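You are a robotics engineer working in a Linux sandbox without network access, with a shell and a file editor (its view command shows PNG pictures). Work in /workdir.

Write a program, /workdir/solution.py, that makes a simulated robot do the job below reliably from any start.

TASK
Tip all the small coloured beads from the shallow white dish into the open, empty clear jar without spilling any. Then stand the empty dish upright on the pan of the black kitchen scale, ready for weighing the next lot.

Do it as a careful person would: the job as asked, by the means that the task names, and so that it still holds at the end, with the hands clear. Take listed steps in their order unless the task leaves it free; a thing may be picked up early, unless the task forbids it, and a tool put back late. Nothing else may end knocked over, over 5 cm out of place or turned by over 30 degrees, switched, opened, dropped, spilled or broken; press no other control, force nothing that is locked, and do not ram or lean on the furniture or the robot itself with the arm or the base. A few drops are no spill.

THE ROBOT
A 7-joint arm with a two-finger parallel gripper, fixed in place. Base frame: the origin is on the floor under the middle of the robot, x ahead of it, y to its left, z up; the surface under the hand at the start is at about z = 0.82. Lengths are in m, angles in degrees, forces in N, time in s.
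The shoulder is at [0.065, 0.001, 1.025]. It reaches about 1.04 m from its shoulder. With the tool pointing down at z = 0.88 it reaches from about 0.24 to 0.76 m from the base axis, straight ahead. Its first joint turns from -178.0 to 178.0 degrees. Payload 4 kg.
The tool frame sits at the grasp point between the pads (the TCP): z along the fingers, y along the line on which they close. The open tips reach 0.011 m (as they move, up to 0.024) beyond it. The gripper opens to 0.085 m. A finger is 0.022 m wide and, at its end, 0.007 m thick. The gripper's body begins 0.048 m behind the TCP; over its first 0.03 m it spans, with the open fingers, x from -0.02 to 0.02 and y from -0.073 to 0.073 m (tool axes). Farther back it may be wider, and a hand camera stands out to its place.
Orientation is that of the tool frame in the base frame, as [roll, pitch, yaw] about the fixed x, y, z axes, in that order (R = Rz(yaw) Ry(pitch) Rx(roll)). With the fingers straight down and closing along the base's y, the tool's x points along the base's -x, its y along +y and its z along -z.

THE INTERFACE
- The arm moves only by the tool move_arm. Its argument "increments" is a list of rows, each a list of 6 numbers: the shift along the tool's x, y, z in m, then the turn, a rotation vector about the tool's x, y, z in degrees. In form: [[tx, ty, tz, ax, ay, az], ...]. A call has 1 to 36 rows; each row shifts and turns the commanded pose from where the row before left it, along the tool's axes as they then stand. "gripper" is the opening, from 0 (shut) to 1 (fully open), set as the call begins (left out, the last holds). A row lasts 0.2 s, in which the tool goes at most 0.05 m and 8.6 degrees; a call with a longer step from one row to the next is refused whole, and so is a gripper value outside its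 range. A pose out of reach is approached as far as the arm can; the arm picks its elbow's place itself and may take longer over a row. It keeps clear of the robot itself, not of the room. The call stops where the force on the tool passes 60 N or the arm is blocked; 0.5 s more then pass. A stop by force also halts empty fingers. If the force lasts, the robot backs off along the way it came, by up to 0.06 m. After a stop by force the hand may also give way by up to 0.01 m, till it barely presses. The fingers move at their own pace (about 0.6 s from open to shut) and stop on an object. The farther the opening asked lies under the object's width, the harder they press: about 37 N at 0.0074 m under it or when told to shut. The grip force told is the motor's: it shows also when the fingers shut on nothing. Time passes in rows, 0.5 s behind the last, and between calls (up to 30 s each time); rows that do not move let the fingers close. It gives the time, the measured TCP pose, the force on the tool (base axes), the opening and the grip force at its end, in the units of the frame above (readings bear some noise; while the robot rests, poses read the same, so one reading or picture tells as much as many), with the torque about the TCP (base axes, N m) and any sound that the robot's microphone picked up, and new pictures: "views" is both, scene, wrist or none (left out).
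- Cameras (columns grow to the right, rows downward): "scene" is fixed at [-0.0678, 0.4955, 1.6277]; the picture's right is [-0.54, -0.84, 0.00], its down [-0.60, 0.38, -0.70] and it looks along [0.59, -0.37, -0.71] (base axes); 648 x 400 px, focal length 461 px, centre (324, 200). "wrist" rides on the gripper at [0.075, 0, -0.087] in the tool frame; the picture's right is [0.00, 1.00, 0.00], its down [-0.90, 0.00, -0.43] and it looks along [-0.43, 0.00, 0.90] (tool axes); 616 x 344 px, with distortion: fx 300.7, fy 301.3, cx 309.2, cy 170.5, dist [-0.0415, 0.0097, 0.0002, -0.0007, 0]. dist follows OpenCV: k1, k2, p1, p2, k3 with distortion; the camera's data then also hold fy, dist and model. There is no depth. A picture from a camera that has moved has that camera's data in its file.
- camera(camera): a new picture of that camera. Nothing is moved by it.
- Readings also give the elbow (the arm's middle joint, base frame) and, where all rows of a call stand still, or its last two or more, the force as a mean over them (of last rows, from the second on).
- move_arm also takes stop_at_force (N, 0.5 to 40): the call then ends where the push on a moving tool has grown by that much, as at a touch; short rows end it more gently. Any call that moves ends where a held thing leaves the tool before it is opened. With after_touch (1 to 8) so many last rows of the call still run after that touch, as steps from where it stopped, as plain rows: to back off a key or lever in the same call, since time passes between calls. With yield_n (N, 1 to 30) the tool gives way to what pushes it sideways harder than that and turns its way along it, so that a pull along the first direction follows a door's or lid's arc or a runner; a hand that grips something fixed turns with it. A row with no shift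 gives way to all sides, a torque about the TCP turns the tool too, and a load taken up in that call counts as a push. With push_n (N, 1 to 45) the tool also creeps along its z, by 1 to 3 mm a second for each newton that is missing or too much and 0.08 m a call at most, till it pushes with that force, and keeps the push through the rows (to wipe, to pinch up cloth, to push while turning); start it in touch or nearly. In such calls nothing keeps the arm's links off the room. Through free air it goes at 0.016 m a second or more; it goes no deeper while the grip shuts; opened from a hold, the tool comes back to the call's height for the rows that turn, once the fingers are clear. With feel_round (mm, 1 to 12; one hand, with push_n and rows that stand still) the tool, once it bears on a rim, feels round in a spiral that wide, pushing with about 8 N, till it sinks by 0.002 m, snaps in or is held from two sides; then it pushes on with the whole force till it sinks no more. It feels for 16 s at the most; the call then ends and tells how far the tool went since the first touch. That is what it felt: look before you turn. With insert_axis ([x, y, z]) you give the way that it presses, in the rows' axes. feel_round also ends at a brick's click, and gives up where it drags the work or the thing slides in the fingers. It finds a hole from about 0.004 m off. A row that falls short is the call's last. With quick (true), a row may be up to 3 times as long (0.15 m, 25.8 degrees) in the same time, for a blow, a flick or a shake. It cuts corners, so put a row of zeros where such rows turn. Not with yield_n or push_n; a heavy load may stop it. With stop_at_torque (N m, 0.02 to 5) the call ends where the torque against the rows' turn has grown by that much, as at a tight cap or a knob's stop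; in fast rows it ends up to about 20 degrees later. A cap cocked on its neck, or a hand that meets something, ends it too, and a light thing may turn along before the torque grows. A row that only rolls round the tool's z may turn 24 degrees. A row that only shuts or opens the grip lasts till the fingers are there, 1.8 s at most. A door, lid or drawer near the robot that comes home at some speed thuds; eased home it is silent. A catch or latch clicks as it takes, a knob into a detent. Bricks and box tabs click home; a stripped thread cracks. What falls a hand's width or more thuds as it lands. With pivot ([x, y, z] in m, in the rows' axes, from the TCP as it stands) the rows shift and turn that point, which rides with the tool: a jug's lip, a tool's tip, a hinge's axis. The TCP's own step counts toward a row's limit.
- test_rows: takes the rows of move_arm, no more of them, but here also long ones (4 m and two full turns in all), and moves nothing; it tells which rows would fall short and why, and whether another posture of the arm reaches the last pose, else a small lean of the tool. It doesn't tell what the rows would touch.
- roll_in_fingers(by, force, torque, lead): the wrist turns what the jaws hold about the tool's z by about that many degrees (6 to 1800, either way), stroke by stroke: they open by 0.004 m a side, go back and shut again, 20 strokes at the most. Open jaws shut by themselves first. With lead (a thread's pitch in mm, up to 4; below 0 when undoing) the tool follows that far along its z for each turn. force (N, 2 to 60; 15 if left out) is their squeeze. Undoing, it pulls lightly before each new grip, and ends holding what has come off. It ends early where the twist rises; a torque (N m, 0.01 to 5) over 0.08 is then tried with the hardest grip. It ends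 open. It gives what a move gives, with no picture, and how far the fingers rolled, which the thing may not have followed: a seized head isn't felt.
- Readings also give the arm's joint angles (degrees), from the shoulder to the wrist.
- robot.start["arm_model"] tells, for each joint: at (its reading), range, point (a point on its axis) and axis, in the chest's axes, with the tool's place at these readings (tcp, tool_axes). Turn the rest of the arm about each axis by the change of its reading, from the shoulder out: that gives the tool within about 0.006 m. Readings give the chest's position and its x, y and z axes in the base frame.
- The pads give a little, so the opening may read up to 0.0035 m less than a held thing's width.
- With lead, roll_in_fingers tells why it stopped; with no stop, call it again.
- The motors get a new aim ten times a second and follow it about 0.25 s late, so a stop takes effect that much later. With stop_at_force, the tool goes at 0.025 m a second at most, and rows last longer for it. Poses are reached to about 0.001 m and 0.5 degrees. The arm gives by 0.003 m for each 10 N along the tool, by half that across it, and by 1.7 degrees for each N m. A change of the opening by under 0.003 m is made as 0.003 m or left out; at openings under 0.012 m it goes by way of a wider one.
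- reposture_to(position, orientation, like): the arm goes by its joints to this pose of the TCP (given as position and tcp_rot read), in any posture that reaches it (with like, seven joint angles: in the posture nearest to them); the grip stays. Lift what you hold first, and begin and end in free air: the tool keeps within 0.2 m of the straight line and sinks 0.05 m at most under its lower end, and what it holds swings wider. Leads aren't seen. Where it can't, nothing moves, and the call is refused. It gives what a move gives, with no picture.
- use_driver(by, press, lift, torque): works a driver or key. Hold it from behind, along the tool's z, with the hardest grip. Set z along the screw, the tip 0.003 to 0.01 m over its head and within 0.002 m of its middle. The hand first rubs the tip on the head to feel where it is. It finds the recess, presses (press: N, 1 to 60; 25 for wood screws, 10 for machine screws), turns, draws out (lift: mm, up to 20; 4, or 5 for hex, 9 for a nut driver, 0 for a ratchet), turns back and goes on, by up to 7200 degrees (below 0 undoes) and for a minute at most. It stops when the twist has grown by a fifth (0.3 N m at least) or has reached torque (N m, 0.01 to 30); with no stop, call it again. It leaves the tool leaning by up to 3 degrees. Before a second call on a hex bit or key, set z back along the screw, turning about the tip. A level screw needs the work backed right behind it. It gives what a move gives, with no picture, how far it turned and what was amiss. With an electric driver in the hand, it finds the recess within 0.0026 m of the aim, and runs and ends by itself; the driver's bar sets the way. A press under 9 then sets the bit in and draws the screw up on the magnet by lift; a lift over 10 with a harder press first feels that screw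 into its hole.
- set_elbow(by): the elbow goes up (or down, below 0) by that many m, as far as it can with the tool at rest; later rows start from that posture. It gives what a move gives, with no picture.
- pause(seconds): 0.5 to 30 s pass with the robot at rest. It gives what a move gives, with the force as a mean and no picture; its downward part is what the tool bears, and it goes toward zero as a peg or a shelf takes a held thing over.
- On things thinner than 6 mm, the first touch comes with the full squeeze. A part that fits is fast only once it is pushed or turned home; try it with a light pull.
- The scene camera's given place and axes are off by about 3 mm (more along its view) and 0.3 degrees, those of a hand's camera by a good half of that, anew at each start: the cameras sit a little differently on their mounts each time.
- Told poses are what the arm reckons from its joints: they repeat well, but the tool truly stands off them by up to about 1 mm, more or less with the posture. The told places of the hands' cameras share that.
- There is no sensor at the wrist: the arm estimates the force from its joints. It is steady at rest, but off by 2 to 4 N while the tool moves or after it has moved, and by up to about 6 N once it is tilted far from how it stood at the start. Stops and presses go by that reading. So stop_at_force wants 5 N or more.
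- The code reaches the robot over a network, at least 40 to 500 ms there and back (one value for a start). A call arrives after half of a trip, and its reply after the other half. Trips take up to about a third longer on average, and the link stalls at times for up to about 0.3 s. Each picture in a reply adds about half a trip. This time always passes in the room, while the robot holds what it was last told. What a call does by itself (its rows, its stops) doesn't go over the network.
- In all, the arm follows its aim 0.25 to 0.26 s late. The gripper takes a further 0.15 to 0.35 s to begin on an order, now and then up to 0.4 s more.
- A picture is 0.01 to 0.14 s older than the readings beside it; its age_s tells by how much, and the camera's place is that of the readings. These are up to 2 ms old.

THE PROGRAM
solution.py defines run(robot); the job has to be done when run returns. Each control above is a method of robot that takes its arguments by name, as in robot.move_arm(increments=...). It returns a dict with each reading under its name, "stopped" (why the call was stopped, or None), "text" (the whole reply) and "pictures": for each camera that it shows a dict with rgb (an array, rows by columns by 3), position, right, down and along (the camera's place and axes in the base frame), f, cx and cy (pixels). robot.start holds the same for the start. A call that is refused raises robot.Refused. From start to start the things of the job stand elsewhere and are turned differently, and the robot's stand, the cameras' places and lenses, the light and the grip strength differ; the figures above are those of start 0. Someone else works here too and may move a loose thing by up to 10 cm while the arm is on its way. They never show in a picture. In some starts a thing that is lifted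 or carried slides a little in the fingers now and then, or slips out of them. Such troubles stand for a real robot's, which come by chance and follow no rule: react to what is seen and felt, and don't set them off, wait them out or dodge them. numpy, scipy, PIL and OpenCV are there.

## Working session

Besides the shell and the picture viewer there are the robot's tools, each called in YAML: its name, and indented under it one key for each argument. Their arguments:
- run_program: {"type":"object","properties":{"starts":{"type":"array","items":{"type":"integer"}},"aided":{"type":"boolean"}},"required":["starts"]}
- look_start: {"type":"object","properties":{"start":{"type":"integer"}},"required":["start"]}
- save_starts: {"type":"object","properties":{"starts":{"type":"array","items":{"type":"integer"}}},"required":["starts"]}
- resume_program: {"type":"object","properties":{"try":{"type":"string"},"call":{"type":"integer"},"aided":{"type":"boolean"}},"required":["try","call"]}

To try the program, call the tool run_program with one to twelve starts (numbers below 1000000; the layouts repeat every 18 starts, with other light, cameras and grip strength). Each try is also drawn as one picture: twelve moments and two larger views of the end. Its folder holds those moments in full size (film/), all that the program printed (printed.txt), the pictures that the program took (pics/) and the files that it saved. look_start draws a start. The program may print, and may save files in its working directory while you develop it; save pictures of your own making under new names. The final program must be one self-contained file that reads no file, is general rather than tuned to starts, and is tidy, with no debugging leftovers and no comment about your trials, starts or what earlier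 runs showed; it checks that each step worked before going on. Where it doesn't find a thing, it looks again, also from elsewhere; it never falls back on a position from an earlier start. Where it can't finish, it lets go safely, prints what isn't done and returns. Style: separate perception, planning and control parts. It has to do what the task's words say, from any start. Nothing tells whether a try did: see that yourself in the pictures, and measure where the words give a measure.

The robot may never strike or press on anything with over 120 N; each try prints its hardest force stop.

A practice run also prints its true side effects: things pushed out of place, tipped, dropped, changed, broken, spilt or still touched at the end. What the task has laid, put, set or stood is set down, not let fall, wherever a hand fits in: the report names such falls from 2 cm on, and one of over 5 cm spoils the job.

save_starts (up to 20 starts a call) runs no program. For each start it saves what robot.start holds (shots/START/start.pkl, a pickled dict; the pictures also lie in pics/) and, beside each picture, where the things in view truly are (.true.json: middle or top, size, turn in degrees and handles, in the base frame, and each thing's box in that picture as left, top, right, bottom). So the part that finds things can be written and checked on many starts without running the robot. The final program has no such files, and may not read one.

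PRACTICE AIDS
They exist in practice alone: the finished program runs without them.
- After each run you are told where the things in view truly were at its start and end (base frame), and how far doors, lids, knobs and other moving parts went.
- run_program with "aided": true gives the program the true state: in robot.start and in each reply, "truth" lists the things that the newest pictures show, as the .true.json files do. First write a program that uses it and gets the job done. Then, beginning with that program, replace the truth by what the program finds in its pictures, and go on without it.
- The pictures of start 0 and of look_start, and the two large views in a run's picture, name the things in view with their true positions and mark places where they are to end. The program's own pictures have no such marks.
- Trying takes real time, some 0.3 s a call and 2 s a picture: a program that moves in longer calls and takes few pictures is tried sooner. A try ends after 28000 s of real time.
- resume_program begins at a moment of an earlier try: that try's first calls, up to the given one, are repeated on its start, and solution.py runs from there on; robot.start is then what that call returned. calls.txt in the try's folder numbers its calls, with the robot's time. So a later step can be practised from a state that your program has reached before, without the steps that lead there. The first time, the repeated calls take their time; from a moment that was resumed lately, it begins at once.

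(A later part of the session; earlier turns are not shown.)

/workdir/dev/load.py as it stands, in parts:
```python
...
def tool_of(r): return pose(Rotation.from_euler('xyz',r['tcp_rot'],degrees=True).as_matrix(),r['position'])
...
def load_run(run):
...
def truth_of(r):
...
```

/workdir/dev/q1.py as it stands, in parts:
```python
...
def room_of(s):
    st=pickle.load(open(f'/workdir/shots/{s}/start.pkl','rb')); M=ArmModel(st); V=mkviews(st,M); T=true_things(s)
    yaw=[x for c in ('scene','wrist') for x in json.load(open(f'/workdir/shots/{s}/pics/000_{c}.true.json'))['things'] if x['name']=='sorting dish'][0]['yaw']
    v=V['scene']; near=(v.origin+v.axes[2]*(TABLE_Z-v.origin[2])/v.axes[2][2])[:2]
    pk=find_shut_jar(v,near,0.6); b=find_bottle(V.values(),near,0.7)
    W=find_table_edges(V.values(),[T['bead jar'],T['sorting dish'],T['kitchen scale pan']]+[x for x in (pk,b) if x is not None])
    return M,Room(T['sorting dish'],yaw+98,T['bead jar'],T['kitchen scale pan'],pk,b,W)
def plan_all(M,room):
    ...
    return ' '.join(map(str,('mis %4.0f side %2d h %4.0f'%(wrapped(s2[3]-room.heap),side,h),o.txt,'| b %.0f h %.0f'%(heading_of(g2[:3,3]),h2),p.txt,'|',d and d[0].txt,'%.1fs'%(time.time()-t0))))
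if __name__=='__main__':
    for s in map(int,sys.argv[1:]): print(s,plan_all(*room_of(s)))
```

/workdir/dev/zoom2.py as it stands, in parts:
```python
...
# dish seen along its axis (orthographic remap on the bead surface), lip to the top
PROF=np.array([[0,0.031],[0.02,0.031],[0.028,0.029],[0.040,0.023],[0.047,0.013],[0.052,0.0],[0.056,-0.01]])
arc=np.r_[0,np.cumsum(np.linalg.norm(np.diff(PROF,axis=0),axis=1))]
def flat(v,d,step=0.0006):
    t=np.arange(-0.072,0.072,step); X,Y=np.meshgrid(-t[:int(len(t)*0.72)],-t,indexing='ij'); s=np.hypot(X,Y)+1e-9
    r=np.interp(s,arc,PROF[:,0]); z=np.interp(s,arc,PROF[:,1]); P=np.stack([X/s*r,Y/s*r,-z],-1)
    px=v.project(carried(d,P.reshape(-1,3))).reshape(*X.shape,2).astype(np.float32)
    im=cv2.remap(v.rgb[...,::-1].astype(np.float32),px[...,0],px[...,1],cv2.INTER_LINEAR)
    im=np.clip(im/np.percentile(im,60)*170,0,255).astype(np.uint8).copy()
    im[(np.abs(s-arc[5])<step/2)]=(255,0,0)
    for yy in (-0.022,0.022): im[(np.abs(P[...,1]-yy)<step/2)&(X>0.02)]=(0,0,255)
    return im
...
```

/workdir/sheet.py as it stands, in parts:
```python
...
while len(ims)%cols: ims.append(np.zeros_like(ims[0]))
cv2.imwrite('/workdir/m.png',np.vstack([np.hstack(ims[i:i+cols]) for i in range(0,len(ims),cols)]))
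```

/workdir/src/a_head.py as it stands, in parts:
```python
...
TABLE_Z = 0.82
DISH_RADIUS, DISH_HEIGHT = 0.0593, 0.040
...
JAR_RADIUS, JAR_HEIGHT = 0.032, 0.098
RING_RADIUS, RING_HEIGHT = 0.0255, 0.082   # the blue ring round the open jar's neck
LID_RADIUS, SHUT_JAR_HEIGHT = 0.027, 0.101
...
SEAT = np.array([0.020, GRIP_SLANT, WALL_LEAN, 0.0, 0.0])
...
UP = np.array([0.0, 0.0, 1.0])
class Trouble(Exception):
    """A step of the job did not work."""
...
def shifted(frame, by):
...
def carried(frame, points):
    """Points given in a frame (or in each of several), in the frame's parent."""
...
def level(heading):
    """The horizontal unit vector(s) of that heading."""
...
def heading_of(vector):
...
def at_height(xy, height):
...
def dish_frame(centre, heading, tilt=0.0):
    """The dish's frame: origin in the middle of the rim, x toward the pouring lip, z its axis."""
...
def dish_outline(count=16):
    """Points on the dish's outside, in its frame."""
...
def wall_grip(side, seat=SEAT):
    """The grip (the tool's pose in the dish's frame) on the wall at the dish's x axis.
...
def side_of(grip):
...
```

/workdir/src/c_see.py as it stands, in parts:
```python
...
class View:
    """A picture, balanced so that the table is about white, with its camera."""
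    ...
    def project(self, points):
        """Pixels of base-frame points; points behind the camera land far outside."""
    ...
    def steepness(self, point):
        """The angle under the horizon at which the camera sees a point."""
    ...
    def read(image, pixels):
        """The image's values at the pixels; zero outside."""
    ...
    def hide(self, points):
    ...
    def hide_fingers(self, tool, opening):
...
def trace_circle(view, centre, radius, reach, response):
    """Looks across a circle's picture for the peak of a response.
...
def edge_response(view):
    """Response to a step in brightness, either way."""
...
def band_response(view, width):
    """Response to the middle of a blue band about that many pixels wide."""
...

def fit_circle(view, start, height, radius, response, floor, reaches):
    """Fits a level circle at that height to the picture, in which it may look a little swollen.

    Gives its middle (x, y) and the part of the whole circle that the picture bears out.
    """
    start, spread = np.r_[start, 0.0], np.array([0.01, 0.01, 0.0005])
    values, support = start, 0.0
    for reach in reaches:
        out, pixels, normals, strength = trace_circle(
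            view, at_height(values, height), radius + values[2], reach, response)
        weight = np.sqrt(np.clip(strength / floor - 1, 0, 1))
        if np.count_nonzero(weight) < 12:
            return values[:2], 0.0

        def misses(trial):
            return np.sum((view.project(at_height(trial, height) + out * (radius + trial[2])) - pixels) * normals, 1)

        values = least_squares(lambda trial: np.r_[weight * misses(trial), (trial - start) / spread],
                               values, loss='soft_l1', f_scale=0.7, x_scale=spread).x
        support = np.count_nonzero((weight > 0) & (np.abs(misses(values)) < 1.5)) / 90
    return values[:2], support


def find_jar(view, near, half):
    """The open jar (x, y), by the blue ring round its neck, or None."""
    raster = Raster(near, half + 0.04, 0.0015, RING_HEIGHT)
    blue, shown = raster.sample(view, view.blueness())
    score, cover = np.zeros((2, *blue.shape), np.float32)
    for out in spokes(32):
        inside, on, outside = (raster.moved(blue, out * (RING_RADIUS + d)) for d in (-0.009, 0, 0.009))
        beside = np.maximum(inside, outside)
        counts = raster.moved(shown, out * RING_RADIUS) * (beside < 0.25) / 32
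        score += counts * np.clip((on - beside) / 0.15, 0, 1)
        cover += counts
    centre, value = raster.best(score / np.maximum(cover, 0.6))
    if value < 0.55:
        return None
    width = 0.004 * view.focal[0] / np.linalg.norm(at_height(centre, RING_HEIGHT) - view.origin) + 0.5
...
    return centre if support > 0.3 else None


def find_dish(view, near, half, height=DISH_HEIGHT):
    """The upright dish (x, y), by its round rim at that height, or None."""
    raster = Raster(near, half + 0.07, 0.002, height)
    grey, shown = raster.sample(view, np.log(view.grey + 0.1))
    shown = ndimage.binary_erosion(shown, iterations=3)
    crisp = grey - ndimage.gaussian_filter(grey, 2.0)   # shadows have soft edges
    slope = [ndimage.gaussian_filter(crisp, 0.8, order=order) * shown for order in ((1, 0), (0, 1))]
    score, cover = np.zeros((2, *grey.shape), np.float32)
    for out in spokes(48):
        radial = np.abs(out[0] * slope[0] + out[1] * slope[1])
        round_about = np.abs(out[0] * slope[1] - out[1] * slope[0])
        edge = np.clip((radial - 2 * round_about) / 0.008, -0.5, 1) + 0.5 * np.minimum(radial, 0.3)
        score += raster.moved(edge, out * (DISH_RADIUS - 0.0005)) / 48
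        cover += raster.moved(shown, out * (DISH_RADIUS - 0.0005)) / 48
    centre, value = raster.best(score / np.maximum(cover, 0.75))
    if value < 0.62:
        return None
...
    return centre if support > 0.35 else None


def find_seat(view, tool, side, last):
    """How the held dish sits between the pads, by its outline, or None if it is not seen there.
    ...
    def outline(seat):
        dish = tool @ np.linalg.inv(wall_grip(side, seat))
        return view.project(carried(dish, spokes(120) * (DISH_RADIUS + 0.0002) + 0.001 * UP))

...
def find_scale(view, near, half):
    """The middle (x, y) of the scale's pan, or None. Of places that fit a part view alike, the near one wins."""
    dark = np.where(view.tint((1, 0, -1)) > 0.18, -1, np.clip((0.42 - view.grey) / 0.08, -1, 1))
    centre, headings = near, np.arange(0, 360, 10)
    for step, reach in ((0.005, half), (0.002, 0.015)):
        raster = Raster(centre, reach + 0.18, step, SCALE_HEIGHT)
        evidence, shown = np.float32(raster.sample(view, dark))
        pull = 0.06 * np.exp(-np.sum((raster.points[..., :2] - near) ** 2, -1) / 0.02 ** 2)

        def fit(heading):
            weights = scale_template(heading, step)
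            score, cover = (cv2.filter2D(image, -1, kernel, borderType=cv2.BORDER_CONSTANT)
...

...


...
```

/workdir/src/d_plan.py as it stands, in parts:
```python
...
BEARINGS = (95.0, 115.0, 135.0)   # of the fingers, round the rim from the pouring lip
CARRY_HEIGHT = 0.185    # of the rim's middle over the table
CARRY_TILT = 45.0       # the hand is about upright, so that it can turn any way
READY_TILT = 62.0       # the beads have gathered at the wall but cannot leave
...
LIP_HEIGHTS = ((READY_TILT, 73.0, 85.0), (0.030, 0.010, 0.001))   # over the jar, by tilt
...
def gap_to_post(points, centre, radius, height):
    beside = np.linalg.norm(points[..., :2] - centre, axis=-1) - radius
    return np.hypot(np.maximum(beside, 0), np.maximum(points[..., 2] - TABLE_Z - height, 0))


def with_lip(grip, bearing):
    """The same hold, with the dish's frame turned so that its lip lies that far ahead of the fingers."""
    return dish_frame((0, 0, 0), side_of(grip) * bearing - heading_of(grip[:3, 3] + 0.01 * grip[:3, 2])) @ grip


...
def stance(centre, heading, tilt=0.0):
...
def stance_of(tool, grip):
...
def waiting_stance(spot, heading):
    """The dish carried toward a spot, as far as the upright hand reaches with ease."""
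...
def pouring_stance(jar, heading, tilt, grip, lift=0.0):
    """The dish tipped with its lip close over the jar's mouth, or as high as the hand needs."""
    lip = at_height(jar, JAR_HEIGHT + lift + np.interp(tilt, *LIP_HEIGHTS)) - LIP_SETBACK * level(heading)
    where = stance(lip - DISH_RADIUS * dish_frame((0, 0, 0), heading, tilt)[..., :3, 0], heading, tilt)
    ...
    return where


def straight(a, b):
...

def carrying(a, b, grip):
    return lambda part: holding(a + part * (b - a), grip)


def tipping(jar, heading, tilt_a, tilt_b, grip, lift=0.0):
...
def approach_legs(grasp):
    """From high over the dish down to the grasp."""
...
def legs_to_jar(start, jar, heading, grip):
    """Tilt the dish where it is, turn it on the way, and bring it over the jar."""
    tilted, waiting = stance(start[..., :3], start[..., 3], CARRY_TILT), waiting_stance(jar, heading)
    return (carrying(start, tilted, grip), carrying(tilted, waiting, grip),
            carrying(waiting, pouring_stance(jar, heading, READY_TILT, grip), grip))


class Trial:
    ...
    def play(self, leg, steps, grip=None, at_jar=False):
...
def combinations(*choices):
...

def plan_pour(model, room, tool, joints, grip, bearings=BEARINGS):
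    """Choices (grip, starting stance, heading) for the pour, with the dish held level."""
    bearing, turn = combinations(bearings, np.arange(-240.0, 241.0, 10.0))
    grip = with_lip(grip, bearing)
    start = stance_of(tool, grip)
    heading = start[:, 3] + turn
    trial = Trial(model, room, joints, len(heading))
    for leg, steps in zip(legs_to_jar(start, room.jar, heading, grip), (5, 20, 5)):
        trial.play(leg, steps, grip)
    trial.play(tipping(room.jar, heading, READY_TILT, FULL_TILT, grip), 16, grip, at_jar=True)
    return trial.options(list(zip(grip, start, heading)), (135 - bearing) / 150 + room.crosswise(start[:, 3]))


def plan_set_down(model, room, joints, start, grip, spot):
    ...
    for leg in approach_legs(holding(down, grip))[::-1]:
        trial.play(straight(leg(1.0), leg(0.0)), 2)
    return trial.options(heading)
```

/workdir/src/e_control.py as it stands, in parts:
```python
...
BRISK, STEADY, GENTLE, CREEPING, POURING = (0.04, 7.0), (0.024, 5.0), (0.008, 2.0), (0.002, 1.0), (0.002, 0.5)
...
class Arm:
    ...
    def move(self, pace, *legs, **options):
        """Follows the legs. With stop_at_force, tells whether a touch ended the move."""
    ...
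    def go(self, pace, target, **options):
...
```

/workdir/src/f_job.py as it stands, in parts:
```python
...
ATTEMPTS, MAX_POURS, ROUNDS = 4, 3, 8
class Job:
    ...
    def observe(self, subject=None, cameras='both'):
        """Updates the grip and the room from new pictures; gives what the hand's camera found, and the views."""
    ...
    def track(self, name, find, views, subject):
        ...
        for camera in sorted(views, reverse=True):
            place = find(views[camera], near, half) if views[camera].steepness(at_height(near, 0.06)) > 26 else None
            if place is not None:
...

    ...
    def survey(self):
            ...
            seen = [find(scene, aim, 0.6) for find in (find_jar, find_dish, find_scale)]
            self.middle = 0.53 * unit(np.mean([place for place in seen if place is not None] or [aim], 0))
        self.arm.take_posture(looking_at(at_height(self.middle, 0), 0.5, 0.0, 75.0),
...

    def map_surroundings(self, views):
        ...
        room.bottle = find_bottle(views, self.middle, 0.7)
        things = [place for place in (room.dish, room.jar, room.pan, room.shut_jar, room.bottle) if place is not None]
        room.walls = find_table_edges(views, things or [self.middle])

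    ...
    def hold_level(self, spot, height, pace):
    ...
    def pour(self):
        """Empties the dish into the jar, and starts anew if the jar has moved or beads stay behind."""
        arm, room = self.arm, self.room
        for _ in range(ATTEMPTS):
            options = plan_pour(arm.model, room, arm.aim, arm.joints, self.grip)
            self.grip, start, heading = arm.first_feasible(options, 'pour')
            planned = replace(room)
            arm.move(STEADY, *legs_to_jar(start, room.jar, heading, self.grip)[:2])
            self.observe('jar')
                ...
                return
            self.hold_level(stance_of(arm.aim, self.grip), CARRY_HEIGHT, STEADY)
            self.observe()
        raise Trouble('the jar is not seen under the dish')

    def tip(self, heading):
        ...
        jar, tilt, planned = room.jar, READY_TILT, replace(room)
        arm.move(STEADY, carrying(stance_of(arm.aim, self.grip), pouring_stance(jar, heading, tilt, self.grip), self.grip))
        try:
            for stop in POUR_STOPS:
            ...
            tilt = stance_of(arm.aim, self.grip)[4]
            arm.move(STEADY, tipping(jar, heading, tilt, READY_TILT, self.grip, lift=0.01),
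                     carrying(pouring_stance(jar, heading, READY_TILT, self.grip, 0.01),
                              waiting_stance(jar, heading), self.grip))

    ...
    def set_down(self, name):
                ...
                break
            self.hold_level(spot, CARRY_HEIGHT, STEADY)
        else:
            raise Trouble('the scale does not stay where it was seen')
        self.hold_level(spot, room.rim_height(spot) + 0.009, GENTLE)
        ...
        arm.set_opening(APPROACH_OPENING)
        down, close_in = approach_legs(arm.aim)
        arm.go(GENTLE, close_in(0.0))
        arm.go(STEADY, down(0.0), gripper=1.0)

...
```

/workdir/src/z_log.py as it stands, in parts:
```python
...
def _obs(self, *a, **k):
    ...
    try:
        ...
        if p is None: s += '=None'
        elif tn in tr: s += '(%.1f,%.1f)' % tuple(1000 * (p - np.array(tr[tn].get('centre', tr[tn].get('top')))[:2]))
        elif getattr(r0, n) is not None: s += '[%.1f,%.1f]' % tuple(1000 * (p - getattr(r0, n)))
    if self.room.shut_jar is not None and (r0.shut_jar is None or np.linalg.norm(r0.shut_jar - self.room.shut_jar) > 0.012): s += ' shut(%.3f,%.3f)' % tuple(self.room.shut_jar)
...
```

```bash
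cd /workdir && cat > dev/r12.py <<'EOF'
exec(open('/workdir/dev/load.py').read())
import os
def fit3(view,start,zs,ss,R=RING_RADIUS):
    width = 0.004 * view.focal[0] / np.linalg.norm(at_height(start, RING_HEIGHT) - view.origin) + 0.5
    response=band_response(view,width); floor=0.05
    start, spread = np.r_[at_height(start,RING_HEIGHT), R], np.array([0.01, 0.01, zs, ss]); values=start
    for reach in (4,3):
        out, pixels, normals, strength = trace_circle(view, values[:3], values[3], reach, response)
        weight = np.sqrt(np.clip(strength / floor - 1, 0, 1))
        def misses(t): return np.sum((view.project(t[:3] + out * t[3]) - pixels) * normals, 1)
        values = least_squares(lambda t: np.r_[weight * misses(t), (t - start) / spread], values, loss='soft_l1', f_scale=0.7, x_scale=spread).x
    return values
A={}
for run in sys.argv[1:]:
    L,M=load_run(run); seat=SEAT; o=[]
    for i,e in enumerate(L):
        r=e['reply']; tr=truth_of(r)
        if e['grip'] is None: seat=SEAT; continue
        tool=tool_of(r); side=side_of(e['grip']); v=View(r['pictures']['wrist']); v.hide_fingers(tool,r['opening'])
        seat=find_seat(v,tool,side,seat); d=tool@np.linalg.inv(wall_grip(side,seat)); tilt=np.degrees(np.arccos(d[2,2]))
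        v.hide(carried(d,1.03*dish_outline(32)))
        if tilt<58 or 'sorting dish' not in tr or 'bead jar' not in tr: continue
        tj=np.array(tr['bead jar']['centre']); p=find_jar(v,tj[:2],0.14)
        if p is None: continue
        h=heading_of(d[:3,2]); F=np.array([side*level(h+90),level(h),UP]); tc=np.array(tr['sorting dish']['centre'])
        ed=F@(d[:3,3]-0.0195*d[:3,2]-tc)*1000; t=at_height(tj,RING_HEIGHT)
        s='   %2d tilt %3.0f dish %s'%(i,tilt,ed.round(1))
        for name,(zs,ss) in dict(plane=(1e-5,0.0005),planeR=(1e-5,1e-5),free=(0.005,1e-5)).items():
            f=fit3(v,p,zs,ss); ej=F@(f[:3]-t)*1000; s+=' | %s %s R%.1f'%(name,(ed-ej).round(1),f[3]*1000)
            A.setdefault((name,'62-85' if tilt<85 else '85-117' if tilt<117 else '117+'),[]).append(ed-ej)
        o.append(s)
    if os.environ.get('V'): print(run,'side',side); print('\n'.join(o[::2]))
for k,x in sorted(A.items()): print(k,len(x),'mean',np.mean(x,0).round(1),'sd',np.std(x,0).round(1),'max',np.abs(x).max(0).round(1))
EOF
V=1 python dev/r12.py 008_start0 009_start{2,3,5,6,7} 011_start{8,9,11}
```

```text
008_start0 side 1.0
    7 tilt  63 dish [ 2.1 -0.5  2.8] | plane [2.2 0.6 2.8] R25.5 | planeR [2.2 0.6 2.8] R25.5 | free [2.2 0.7 3. ] R25.5
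    9 tilt  84 dish [ 1.4 -0.5  1.4] | plane [0.8 0.6 1.4] R25.6 | planeR [0.8 0.5 1.4] R25.5 | free [0.6 0.3 1. ] R25.5
   11 tilt  98 dish [1.7 0.6 1.3] | plane [1.2 1.9 1.3] R25.5 | planeR [1.2 1.9 1.3] R25.5 | free [1.1 1.8 1.2] R25.5
   13 tilt 109 dish [2.4 0.3 1.1] | plane [2.2 1.4 1.1] R25.5 | planeR [2.1 1.4 1.1] R25.5 | free [2.  1.2 0.9] R25.5
   15 tilt 123 dish [2.2 0.2 0.6] | plane [1.7 1.7 0.6] R25.6 | planeR [1.6 1.6 0.6] R25.5 | free [1.3 0.9 0.4] R25.5
009_start2 side 1.0
    7 tilt  61 dish [-1.   0.3 -1.1] | plane [-0.1 -1.  -1.1] R25.1 | planeR [ 0.1 -0.7 -1.1] R25.5 | free [ 1.4 -0.3  2.1] R25.5
    9 tilt  81 dish [-0.2  0.3 -0.9] | plane [ 0.6 -0.9 -0.9] R25.0 | planeR [ 0.6 -0.4 -0.9] R25.5 | free [2.4 0.9 1.9] R25.5
   11 tilt  95 dish [-0.2  0.3 -0.1] | plane [ 0.4 -0.7 -0.1] R24.9 | planeR [ 0.6 -0.3 -0.1] R25.5 | free [2.5 2.  2.4] R25.5
   13 tilt 108 dish [-1.1 -1.   0.1] | plane [-0.5 -2.2  0.1] R25.0 | planeR [-0.3 -1.8  0.1] R25.5 | free [1.6 0.8 1.9] R25.5
   15 tilt 121 dish [-0.8 -1.  -0.8] | plane [-0.7 -3.  -0.8] R24.6 | planeR [-0.2 -2.2 -0.8] R25.5 | free [2.6 2.3 1. ] R25.5
009_start3 side 1.0
    7 tilt  63 dish [0.  0.7 1.8] | plane [1.1 0.1 1.8] R25.4 | planeR [1.1 0.1 1.8] R25.5 | free [1.3 0.1 2.3] R25.5
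    9 tilt  83 dish [0.5 1.4 1.8] | plane [1.  0.9 1.8] R25.5 | planeR [1.1 0.9 1.8] R25.5 | free [1.  0.8 1.7] R25.5
   11 tilt  97 dish [0.4 2.5 1.9] | plane [1.2 1.8 1.9] R25.4 | planeR [1.2 1.8 1.9] R25.5 | free [1.4 2.2 2.4] R25.5
   13 tilt 109 dish [0.9 2.  0.6] | plane [1.1 0.9 0.6] R25.3 | planeR [1.1 1.  0.6] R25.5 | free [1.6 1.8 1.3] R25.5
   15 tilt 124 dish [0.4 2.2 0.6] | plane [0.6 1.  0.6] R25.3 | planeR [0.6 1.1 0.6] R25.5 | free [1.1 2.  1. ] R25.5
009_start5 side 1.0
    7 tilt  62 dish [0.  0.3 1.5] | plane [ 0.2 -0.   1.5] R25.5 | planeR [ 0.2 -0.   1.5] R25.5 | free [ 0.3 -0.   1.8] R25.5
    9 tilt  84 dish [0.7 0.7 1.8] | plane [0.5 0.3 1.8] R25.5 | planeR [0.5 0.3 1.8] R25.5 | free [0.4 0.2 1.5] R25.5
   11 tilt  97 dish [1.  1.7 2.4] | plane [0.4 1.  2.4] R25.4 | planeR [0.5 1.1 2.4] R25.5 | free [0.8 1.6 3.1] R25.5
   13 tilt 109 dish [1.5 2.3 1.6] | plane [0.6 1.1 1.6] R25.2 | planeR [0.6 1.3 1.6] R25.5 | free [1.3 2.6 2.7] R25.5
   15 tilt 122 dish [1.2 2.4 0.3] | plane [0.4 1.1 0.3] R25.3 | planeR [0.5 1.3 0.3] R25.5 | free [1.  2.5 1. ] R25.5
   17 tilt 140 dish [ 1.   1.8 -0.2] | plane [-2.4 -7.6 -0.2] R21.6 | planeR [-0.1 -1.3 -0.2] R25.5 | free [ 9.7 22.1  3.3] R25.5
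009_start6 side 1.0
    7 tilt  62 dish [-0.8 -0.2  0.3] | plane [ 0.6 -0.2  0.3] R25.3 | planeR [0.6 0.  0.3] R25.5 | free [1.3 0.1 2.4] R25.5
    9 tilt  83 dish [-0.9 -0.3  1.2] | plane [ 0.4 -0.2  1.2] R25.3 | planeR [ 0.4 -0.   1.2] R25.5 | free [0.9 0.5 2.3] R25.5
   11 tilt  97 dish [-1.   0.3  1.4] | plane [0.2 0.9 1.4] R25.4 | planeR [0.2 1.  1.4] R25.5 | free [0.6 1.6 2.2] R25.5
   13 tilt 109 dish [-1.1  0.5  1.5] | plane [-0.   1.   1.5] R25.3 | planeR [-0.   1.1  1.5] R25.5 | free [0.5 2.1 2.3] R25.5
   15 tilt 122 dish [-1.3  1.   1.4] | plane [0.6 2.8 1.4] R25.5 | planeR [0.6 2.8 1.4] R25.5 | free [0.5 2.6 1.3] R25.5
009_start7 side 1.0
    7 tilt  62 dish [-1.5 -2.6 -1.4] | plane [-1.3  0.5 -1.4] R25.3 | planeR [-1.2  0.7 -1.4] R25.5 | free [-0.4  0.9  0.4] R25.5
    9 tilt  82 dish [-1.6 -2.3 -0.4] | plane [-1.5  0.9 -0.4] R25.3 | planeR [-1.5  1.1 -0.4] R25.5 | free [-0.9  1.5  0.5] R25.5
   11 tilt  98 dish [ 0.1 -0.9  0.8] | plane [1.  2.8 0.8] R25.4 | planeR [1.  2.8 0.8] R25.5 | free [1.2 3.1 1.1] R25.5
   13 tilt 115 dish [-1.1 -2.3  0.9] | plane [1.1 3.5 0.9] R25.7 | planeR [1.  3.4 0.9] R25.5 | free [0.4 2.4 0.5] R25.5
   15 tilt 121 dish [-1.4 -2.7  1.2] | plane [0.8 3.7 1.2] R25.7 | planeR [0.8 3.6 1.2] R25.5 | free [0.1 2.6 0.9] R25.5
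011_start8 side -1.0
    7 tilt  60 dish [ 0.7 -1.2  1.3] | plane [ 2.2 -0.9  1.3] R25.5 | planeR [ 2.2 -0.9  1.3] R25.5 | free [ 2.  -1.   1.1] R25.5
    9 tilt  82 dish [ 0.9 -0.3  1.4] | plane [ 1.8 -0.2  1.4] R25.5 | planeR [ 1.8 -0.2  1.4] R25.5 | free [ 1.9 -0.2  1.4] R25.5
   11 tilt  96 dish [ 1.5 -0.3  1.7] | plane [ 1.5 -0.4  1.7] R25.3 | planeR [ 1.7 -0.2  1.7] R25.5 | free [2.4 0.6 2.4] R25.5
   13 tilt 108 dish [ 0.7 -0.1  0.5] | plane [-0.3 -0.9  0.5] R25.0 | planeR [ 0.1 -0.3  0.5] R25.5 | free [1.8 1.5 1.4] R25.5
011_start9 side -1.0
    7 tilt  64 dish [-0.5 -0.6 -0.2] | plane [ 0.4  0.6 -0.2] R25.1 | planeR [ 0.5  0.8 -0.2] R25.5 | free [1.7 1.2 2.4] R25.5
    9 tilt  82 dish [-1.2 -2.1  0.8] | plane [0.4 0.8 0.8] R25.3 | planeR [0.5 1.  0.8] R25.5 | free [1.3 1.7 2.2] R25.5
   11 tilt  96 dish [-0.5 -2.4  1.4] | plane [2.5 3.7 1.4] R25.7 | planeR [2.4 3.6 1.4] R25.5 | free [1.9 3.  0.7] R25.5
   13 tilt 108 dish [-0.6 -2.7  3.3] | plane [3.8 7.  3.3] R26.1 | planeR [3.6 6.4 3.3] R25.5 | free [1.7 3.9 1.4] R25.5
   17 tilt  63 dish [ 0.6  0.2 -1.5] | plane [ 0.4  0.2 -1.5] R25.0 | planeR [ 0.5  0.5 -1.5] R25.5 | free [2.2 1.1 2.3] R25.5
   19 tilt  81 dish [-2.2 -0.9 -2.1] | plane [-2.5 -1.7 -2.1] R24.7 | planeR [-2.1 -0.9 -2.1] R25.5 | free [0.5 1.2 2.3] R25.5
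   21 tilt  95 dish [-1.4 -1.5 -2.5] | plane [-2.7 -3.7 -2.5] R24.4 | planeR [-2.4 -3.1 -2.5] R25.0 | free [1.6 1.7 2.3] R25.5
   23 tilt 107 dish [-2.  -1.6 -2.3] | plane [-4.4 -5.5 -2.3] R24.0 | planeR [-3.8 -4.  -2.3] R25.5 | free [1.2 2.4 2.2] R25.5
   25 tilt 121 dish [-2.2 -1.3 -2.1] | plane [ -8.3 -10.2  -2.1] R22.9 | planeR [-6.5 -7.3 -2.1] R25.5 | free [1.9 5.2 2.5] R25.5
011_start11 side -1.0
    7 tilt  62 dish [-1.5  1.7 -1. ] | plane [ 0.2 -0.2 -1. ] R25.2 | planeR [ 0.3  0.1 -1. ] R25.5 | free [1.2 0.2 1.9] R25.5
    9 tilt  81 dish [-2.3  0.8 -0.6] | plane [-1.1 -1.4 -0.6] R25.2 | planeR [-1.1 -1.2 -0.6] R25.5 | free [-0.3 -0.5  1.4] R25.5
   11 tilt  96 dish [-3.2 -0.1 -1.2] | plane [-2.  -1.8 -1.2] R25.2 | planeR [-2.  -1.6 -1.2] R25.5 | free [-1.2 -0.5  0.3] R25.5
   13 tilt 109 dish [-2.9 -0.1 -0.4] | plane [-2.  -2.1 -0.4] R25.1 | planeR [-1.8 -1.8 -0.4] R25.5 | free [-0.9  0.   1.2] R25.5
   15 tilt 121 dish [-2.6 -0.1 -0.5] | plane [-2.  -2.3 -0.5] R25.0 | planeR [-1.9 -1.9 -0.5] R25.5 | free [-0.7  0.7  0.9] R25.5
   17 tilt 138 dish [-2.3  0.4  0.2] | plane [-4.  -7.9  0.2] R21.6 | planeR [-1.7 -2.2  0.2] R25.5 | free [ 8.4 21.   4. ] R25.5
('free', '117+') 16 mean [3.2 6.5 1.7] sd [5.  8.8 1.4] max [19.2 29.7  5.6]
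('free', '62-85') 30 mean [1.1 0.5 1.8] sd [0.9 0.7 0.7] max [2.4 1.7 3. ]
('free', '85-117') 50 mean [1.2 1.8 1.5] sd [0.9 1.2 0.7] max [3.9 7.1 3.1]
('plane', '117+') 16 mean [-0.6 -1.   0.3] sd [2.6 4.1 0.9] max [ 8.3 10.2  2.1]
('plane', '62-85') 30 mean [0.4 0.  0.4] sd [1.1 0.7 1.3] max [2.5 1.7 2.8]
('plane', '85-117') 50 mean [0.3 0.5 0.6] sd [1.9 3.  1.4] max [ 6.9 11.6  3.3]
('planeR', '117+') 16 mean [0.1 0.4 0.3] sd [2.4 3.2 0.9] max [6.5 8.  2.1]
('planeR', '62-85') 30 mean [0.5 0.2 0.4] sd [1.  0.7 1.3] max [2.2 1.2 2.8]
('planeR', '85-117') 50 mean [0.4 0.7 0.6] sd [1.8 2.6 1.4] max [ 6.8 10.9  3.3]
```

```bash
cd /workdir && python - <<'EOF'
s=open('src/c_see.py').read()
a=s.index("def fit_circle"); b=s.index("def find_jar")
new='''def fit_circle(view, centre, radius, spread, response, floor, reaches):
    """Fits a level circle to the picture. The spread tells how far its x, y, z and radius may be off.

    Gives its middle and the part of the whole circle that the picture bears out.
    """
    start = values = np.r_[centre, radius]
    for reach in reaches:
        out, pixels, normals, strength = trace_circle(view, values[:3], values[3], reach, response)
        weight = np.sqrt(np.clip(strength / floor - 1, 0, 1))
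        if np.count_nonzero(weight) < 12:
            return values[:3], 0.0

        def misses(trial):
            return np.sum((view.project(trial[:3] + out * trial[3]) - pixels) * normals, 1)

        values = least_squares(lambda trial: np.r_[weight * misses(trial), (trial - start) / spread],
                               values, loss='soft_l1', f_scale=0.7, x_scale=spread).x
    return values[:3], np.count_nonzero((weight > 0) & (np.abs(misses(values)) < 1.5)) / 90


'''
s=s[:a]+new+s[b:]
s=s.replace('''    """The open jar (x, y), by the blue ring round its neck, or None."""''','''    """The open jar (x, y, and how much higher it seems than it should), by the blue ring round its neck, or None."""''')
s=s.replace('''    centre, support = fit_circle(view, centre, RING_HEIGHT, RING_RADIUS, band_response(view, width), 0.05, (4, 3))
    return centre if support > 0.3 else None''','''    centre, support = fit_circle(view, at_height(centre, RING_HEIGHT), RING_RADIUS, (0.01, 0.01, 0.003, 0.00001),
                                 band_response(view, width), 0.05, (4, 3))
    return centre - at_height((0, 0), RING_HEIGHT) if support > 0.3 else None''')
s=s.replace('''    centre, support = fit_circle(view, centre, height, DISH_RADIUS, edge_response(view), 0.008, (4, 3, 2))
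    return centre if support''','''    centre, support = fit_circle(view, at_height(centre, height), DISH_RADIUS, (0.01, 0.01, 0.00001, 0.0005),
                                 edge_response(view), 0.008, (4, 3, 2))
    return centre[:2] if support''')
s=s.replace("(DISH_RADIUS + 0.0002) + 0.001 * UP","(DISH_RADIUS + 0.0004) + 0.001 * UP")
s=s.replace("pull = 0.06 * np.exp(-np.sum((raster.points[..., :2] - near) ** 2","pull = 0.06 * np.exp(-np.sum((raster.points[..., :2] - near) ** 2")
open('src/c_see.py','w').write(s)
s=open('src/a_head.py').read()
s=s.replace("RING_RADIUS, RING_HEIGHT = 0.0255,","RING_RADIUS, RING_HEIGHT = 0.0253,")
open('src/a_head.py','w').write(s)
s=open('src/d_plan.py').read()
s=s.replace("np.linalg.norm(points[..., :2] - centre, axis=-1)","np.linalg.norm(points[..., :2] - centre[:2], axis=-1)")
s=s.replace("lip = at_height(jar, JAR_HEIGHT + lift + np.interp(tilt, *LIP_HEIGHTS))","lip = at_height(jar, jar[2] + JAR_HEIGHT + lift + np.interp(tilt, *LIP_HEIGHTS))")
s=s.replace('''def plan_pour(model, room, tool, joints, grip, bearings=BEARINGS):
    """Choices (grip, starting stance, heading) for the pour, with the dish held level."""
    bearing, turn = combinations(bearings, np.arange(-240.0, 241.0, 10.0))
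    grip = with_lip(grip, bearing)
    start = stance_of(tool, grip)
''','''def plan_pour(model, room, tool, joints, grip, bearings=BEARINGS):
    """Choices (grip, starting stance, heading) for the pour. A dish that is tilted already keeps its lip."""
    if stance_of(tool, grip)[4] > CARRY_TILT / 2:
        bearings = [bearing_of(grip)]
    bearing, turn = combinations(bearings, np.arange(-240.0, 241.0, 10.0))
    grip = with_lip(grip, bearing)
    start = stance_of(tool, grip)
''')
s=s.replace('''def with_lip(grip, bearing):
    """The same hold, with the dish's frame turned so that its lip lies that far ahead of the fingers."""
    return dish_frame((0, 0, 0), side_of(grip) * bearing - heading_of(grip[:3, 3] + 0.01 * grip[:3, 2])) @ grip''','''def bearing_of(grip):
    return side_of(grip) * heading_of(grip[:3, 3] + 0.01 * grip[:3, 2])


def with_lip(grip, bearing):
    """The same hold, with the dish's frame turned so that its lip lies that far ahead of the fingers."""
    return dish_frame((0, 0, 0), side_of(grip) * (bearing - bearing_of(grip))) @ grip''')
open('src/d_plan.py','w').write(s)
s=open('src/f_job.py').read()
s=s.replace("steepness(at_height(near, 0.06)) > 26","steepness(at_height(near, 0.06)) > 30")
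s=s.replace("np.mean([place for place in seen if place is not None] or [aim], 0)","np.mean([place[:2] for place in seen if place is not None] or [aim], 0)")
s=s.replace("things = [place for place in (room.dish, room.jar, room.pan, room.shut_jar, room.bottle) if place is not None]","things = [at[:2] for at in (room.dish, room.jar, room.pan, room.shut_jar, room.bottle) if at is not None]")
s=s.replace('''            self.hold_level(stance_of(arm.aim, self.grip), CARRY_HEIGHT, STEADY)
            self.observe()
        raise Trouble('the jar is not seen''','''        raise Trouble('the jar is not seen''')
s=s.replace('''        arm.move(STEADY, carrying(stance_of(arm.aim, self.grip), pouring_stance(jar, heading, tilt, self.grip), self.grip))
''','''        arm.move(STEADY, final_approach(jar, heading, self.grip))
''')
s=s.replace('''            arm.move(STEADY, tipping(jar, heading, tilt, READY_TILT, self.grip, lift=0.01),
                     carrying(pouring_stance(jar, heading, READY_TILT, self.grip, 0.01),
                              waiting_stance(jar, heading), self.grip))''','''            arm.move(STEADY, tipping(jar, heading, tilt, READY_TILT, self.grip, lift=0.01),
                     backward(final_approach(jar, heading, self.grip, lift=0.01)))''')
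s=s.replace("arm.move(STEADY, *legs_to_jar(start, room.jar, heading, self.grip)[:2])","arm.move(STEADY, *legs_to_jar(start, room.jar, heading, self.grip))")
s=s.replace('''        for _ in range(ATTEMPTS):
            spot, start, planned = getattr''','''        for _ in range(ATTEMPTS):
            arm.go(STEADY, shifted(arm.aim, max(TABLE_Z + CARRY_HEIGHT - stance_of(arm.aim, self.grip)[2], 0) * UP))
            spot, start, planned = getattr''')
s=s.replace('''                break
            self.hold_level(spot, CARRY_HEIGHT, STEADY)
''','''                break
''')
s=s.replace('''                    self.hold_level(stance_of(arm.aim, self.grip), CARRY_HEIGHT, STEADY)
''','')
s=s.replace('''        down, close_in = approach_legs(arm.aim)
        arm.go(GENTLE, close_in(0.0))
        arm.go(STEADY, down(0.0), gripper=1.0)''','''        down, close_in = approach_legs(arm.aim)
        arm.move(GENTLE, backward(close_in))
        arm.move(STEADY, backward(down), gripper=1.0)''')
open('src/f_job.py','w').write(s)
s=open('src/d_plan.py').read()
s=s.replace('''    """Tilt the dish where it is, turn it on the way, and bring it over the jar."""
    tilted, waiting = stance(start[..., :3], start[..., 3], CARRY_TILT), waiting_stance(jar, heading)
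    return (carrying(start, tilted, grip), carrying(tilted, waiting, grip),
            carrying(waiting, pouring_stance(jar, heading, READY_TILT, grip), grip))''','''    """Tilt the dish where it is, and turn it on the way to the jar."""
    tilted = stance(start[..., :3], start[..., 3], CARRY_TILT)
    return carrying(start, tilted, grip), carrying(tilted, waiting_stance(jar, heading), grip)


def final_approach(jar, heading, grip, lift=0.0):
    return carrying(waiting_stance(jar, heading), pouring_stance(jar, heading, READY_TILT, grip, lift), grip)''')
s=s.replace('''def carrying(a, b, grip):''','''def backward(leg):
    return lambda part: leg(1 - part)


def carrying(a, b, grip):''')
s=s.replace('''    for leg, steps in zip(legs_to_jar(start, room.jar, heading, grip), (5, 20, 5)):
        trial.play(leg, steps, grip)
''','''    tilt, turn = legs_to_jar(start, room.jar, heading, grip)
    trial.play(tilt, 5, grip).play(turn, 20, grip).play(final_approach(room.jar, heading, grip), 5, grip)
''')
s=s.replace("trial.play(straight(leg(1.0), leg(0.0)), 2)","trial.play(backward(leg), 2)")
open('src/d_plan.py','w').write(s)
s=open('src/z_log.py').read()
s=s.replace("tuple(1000 * (p - np.array(tr[tn].get('centre', tr[tn].get('top')))[:2]))","tuple(1000 * (p[:2] - np.array(tr[tn].get('centre', tr[tn].get('top')))[:2]))").replace("tuple(1000 * (p - getattr(r0, n)))","tuple(1000 * (p - getattr(r0, n))[:2])")
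open('src/z_log.py','w').write(s)
s=open('dev/q1.py').read()
s=s.replace("T['bead jar'],T['kitchen scale pan'],pk,b,W","np.r_[T['bead jar'],0],T['kitchen scale pan'],pk,b,W")
open('dev/q1.py','w').write(s)
EOF
python dev/q1.py 0 1
cat > dev/heap.py <<'EOF'
exec(open('/workdir/dev/zoom2.py').read().split("if __name__")[0])
# per run: heap at rest, during the tipping, and the last look into the jar
rows=[]
for run in sys.argv[1:]:
    L,M=load_run(run); row=[]; tips=[i for i,e in enumerate(L) if e['by']=='tip']
    if not tips: continue
    for want in (62,82,96,102,108,114,121):
        def tl(i): e=L[i]; return np.degrees(np.arccos((tool_of(e['reply'])@np.linalg.inv(e['grip']))[2,2]))
        i=min(tips[:12],key=lambda i:abs(tl(i)-want)); e=L[i]; r=e['reply']; v=View(r['pictures']['wrist']); d=tool_of(r)@np.linalg.inv(e['grip'])
        d=dish_frame(d[:3,3],heading_of(d[:3,2]),tl(i))
        im=flat(v,d)[:110,50:190].copy(); cv2.putText(im,'%.0f'%tl(i),(2,106),0,0.4,(0,255,255),1); row.append(cv2.resize(im,None,fx=1.3,fy=1.3))
    H=row[0].shape[0]; e=L[-1]; r=e['reply']; j=e['room']['jar']
    for cam,half in (('wrist',0.045),('wrist',0.13),('scene',0.075)):
        v=View(r['pictures'][cam]); p=v.project(at_height(j,0.03)); k=half*v.focal[0]/np.linalg.norm(v.origin-at_height(j,0.03))
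        g=np.linspace(-k,k,H).astype(np.float32); X,Y=np.meshgrid(g+np.float32(p[0]),g+np.float32(p[1]))
        row.append(np.clip(cv2.remap(v.rgb[...,::-1].astype(np.float32),X,Y,cv2.INTER_CUBIC)*200,0,255).astype(np.uint8))
    im=np.hstack(row); cv2.putText(im,run,(2,12),0,0.45,(0,0,255),1); rows.append(im)
cv2.imwrite('/workdir/m.png',np.vstack(rows))
EOF
sed -i 's/np.arange(-0.072,0.072,step); X,Y=np.meshgrid(-t\[:int(len(t)\*0.72)\],-t,/np.arange(-0.072,0.072,step); X,Y=np.meshgrid(0.008-t[:int(len(t)*0.72)],-t,/; s/\[0.047,0.013\],\[0.052,0.0\],\[0.056,-0.01\]/[0.048,0.013],[0.053,0.0],[0.059,-0.016]/' dev/zoom2.py; python dev/heap.py 011_start{8,9,11}
```

```text
0 mis  -53 side  1 h -105 m3 c0.045 h0.040 tr211 n15 | b 101 h -220 m20 c0.040 h0.041 tr158 n27 | m21 c0.057 h0.058 tr171 n16 3.2s
1 mis   -9 side -1 h   -8 m49 c0.055 h0.040 tr110 n20 | b -141 h -442 m9 c0.036 h0.041 tr345 n14 | m13 c0.048 h0.058 tr88 n15 3.2s
```

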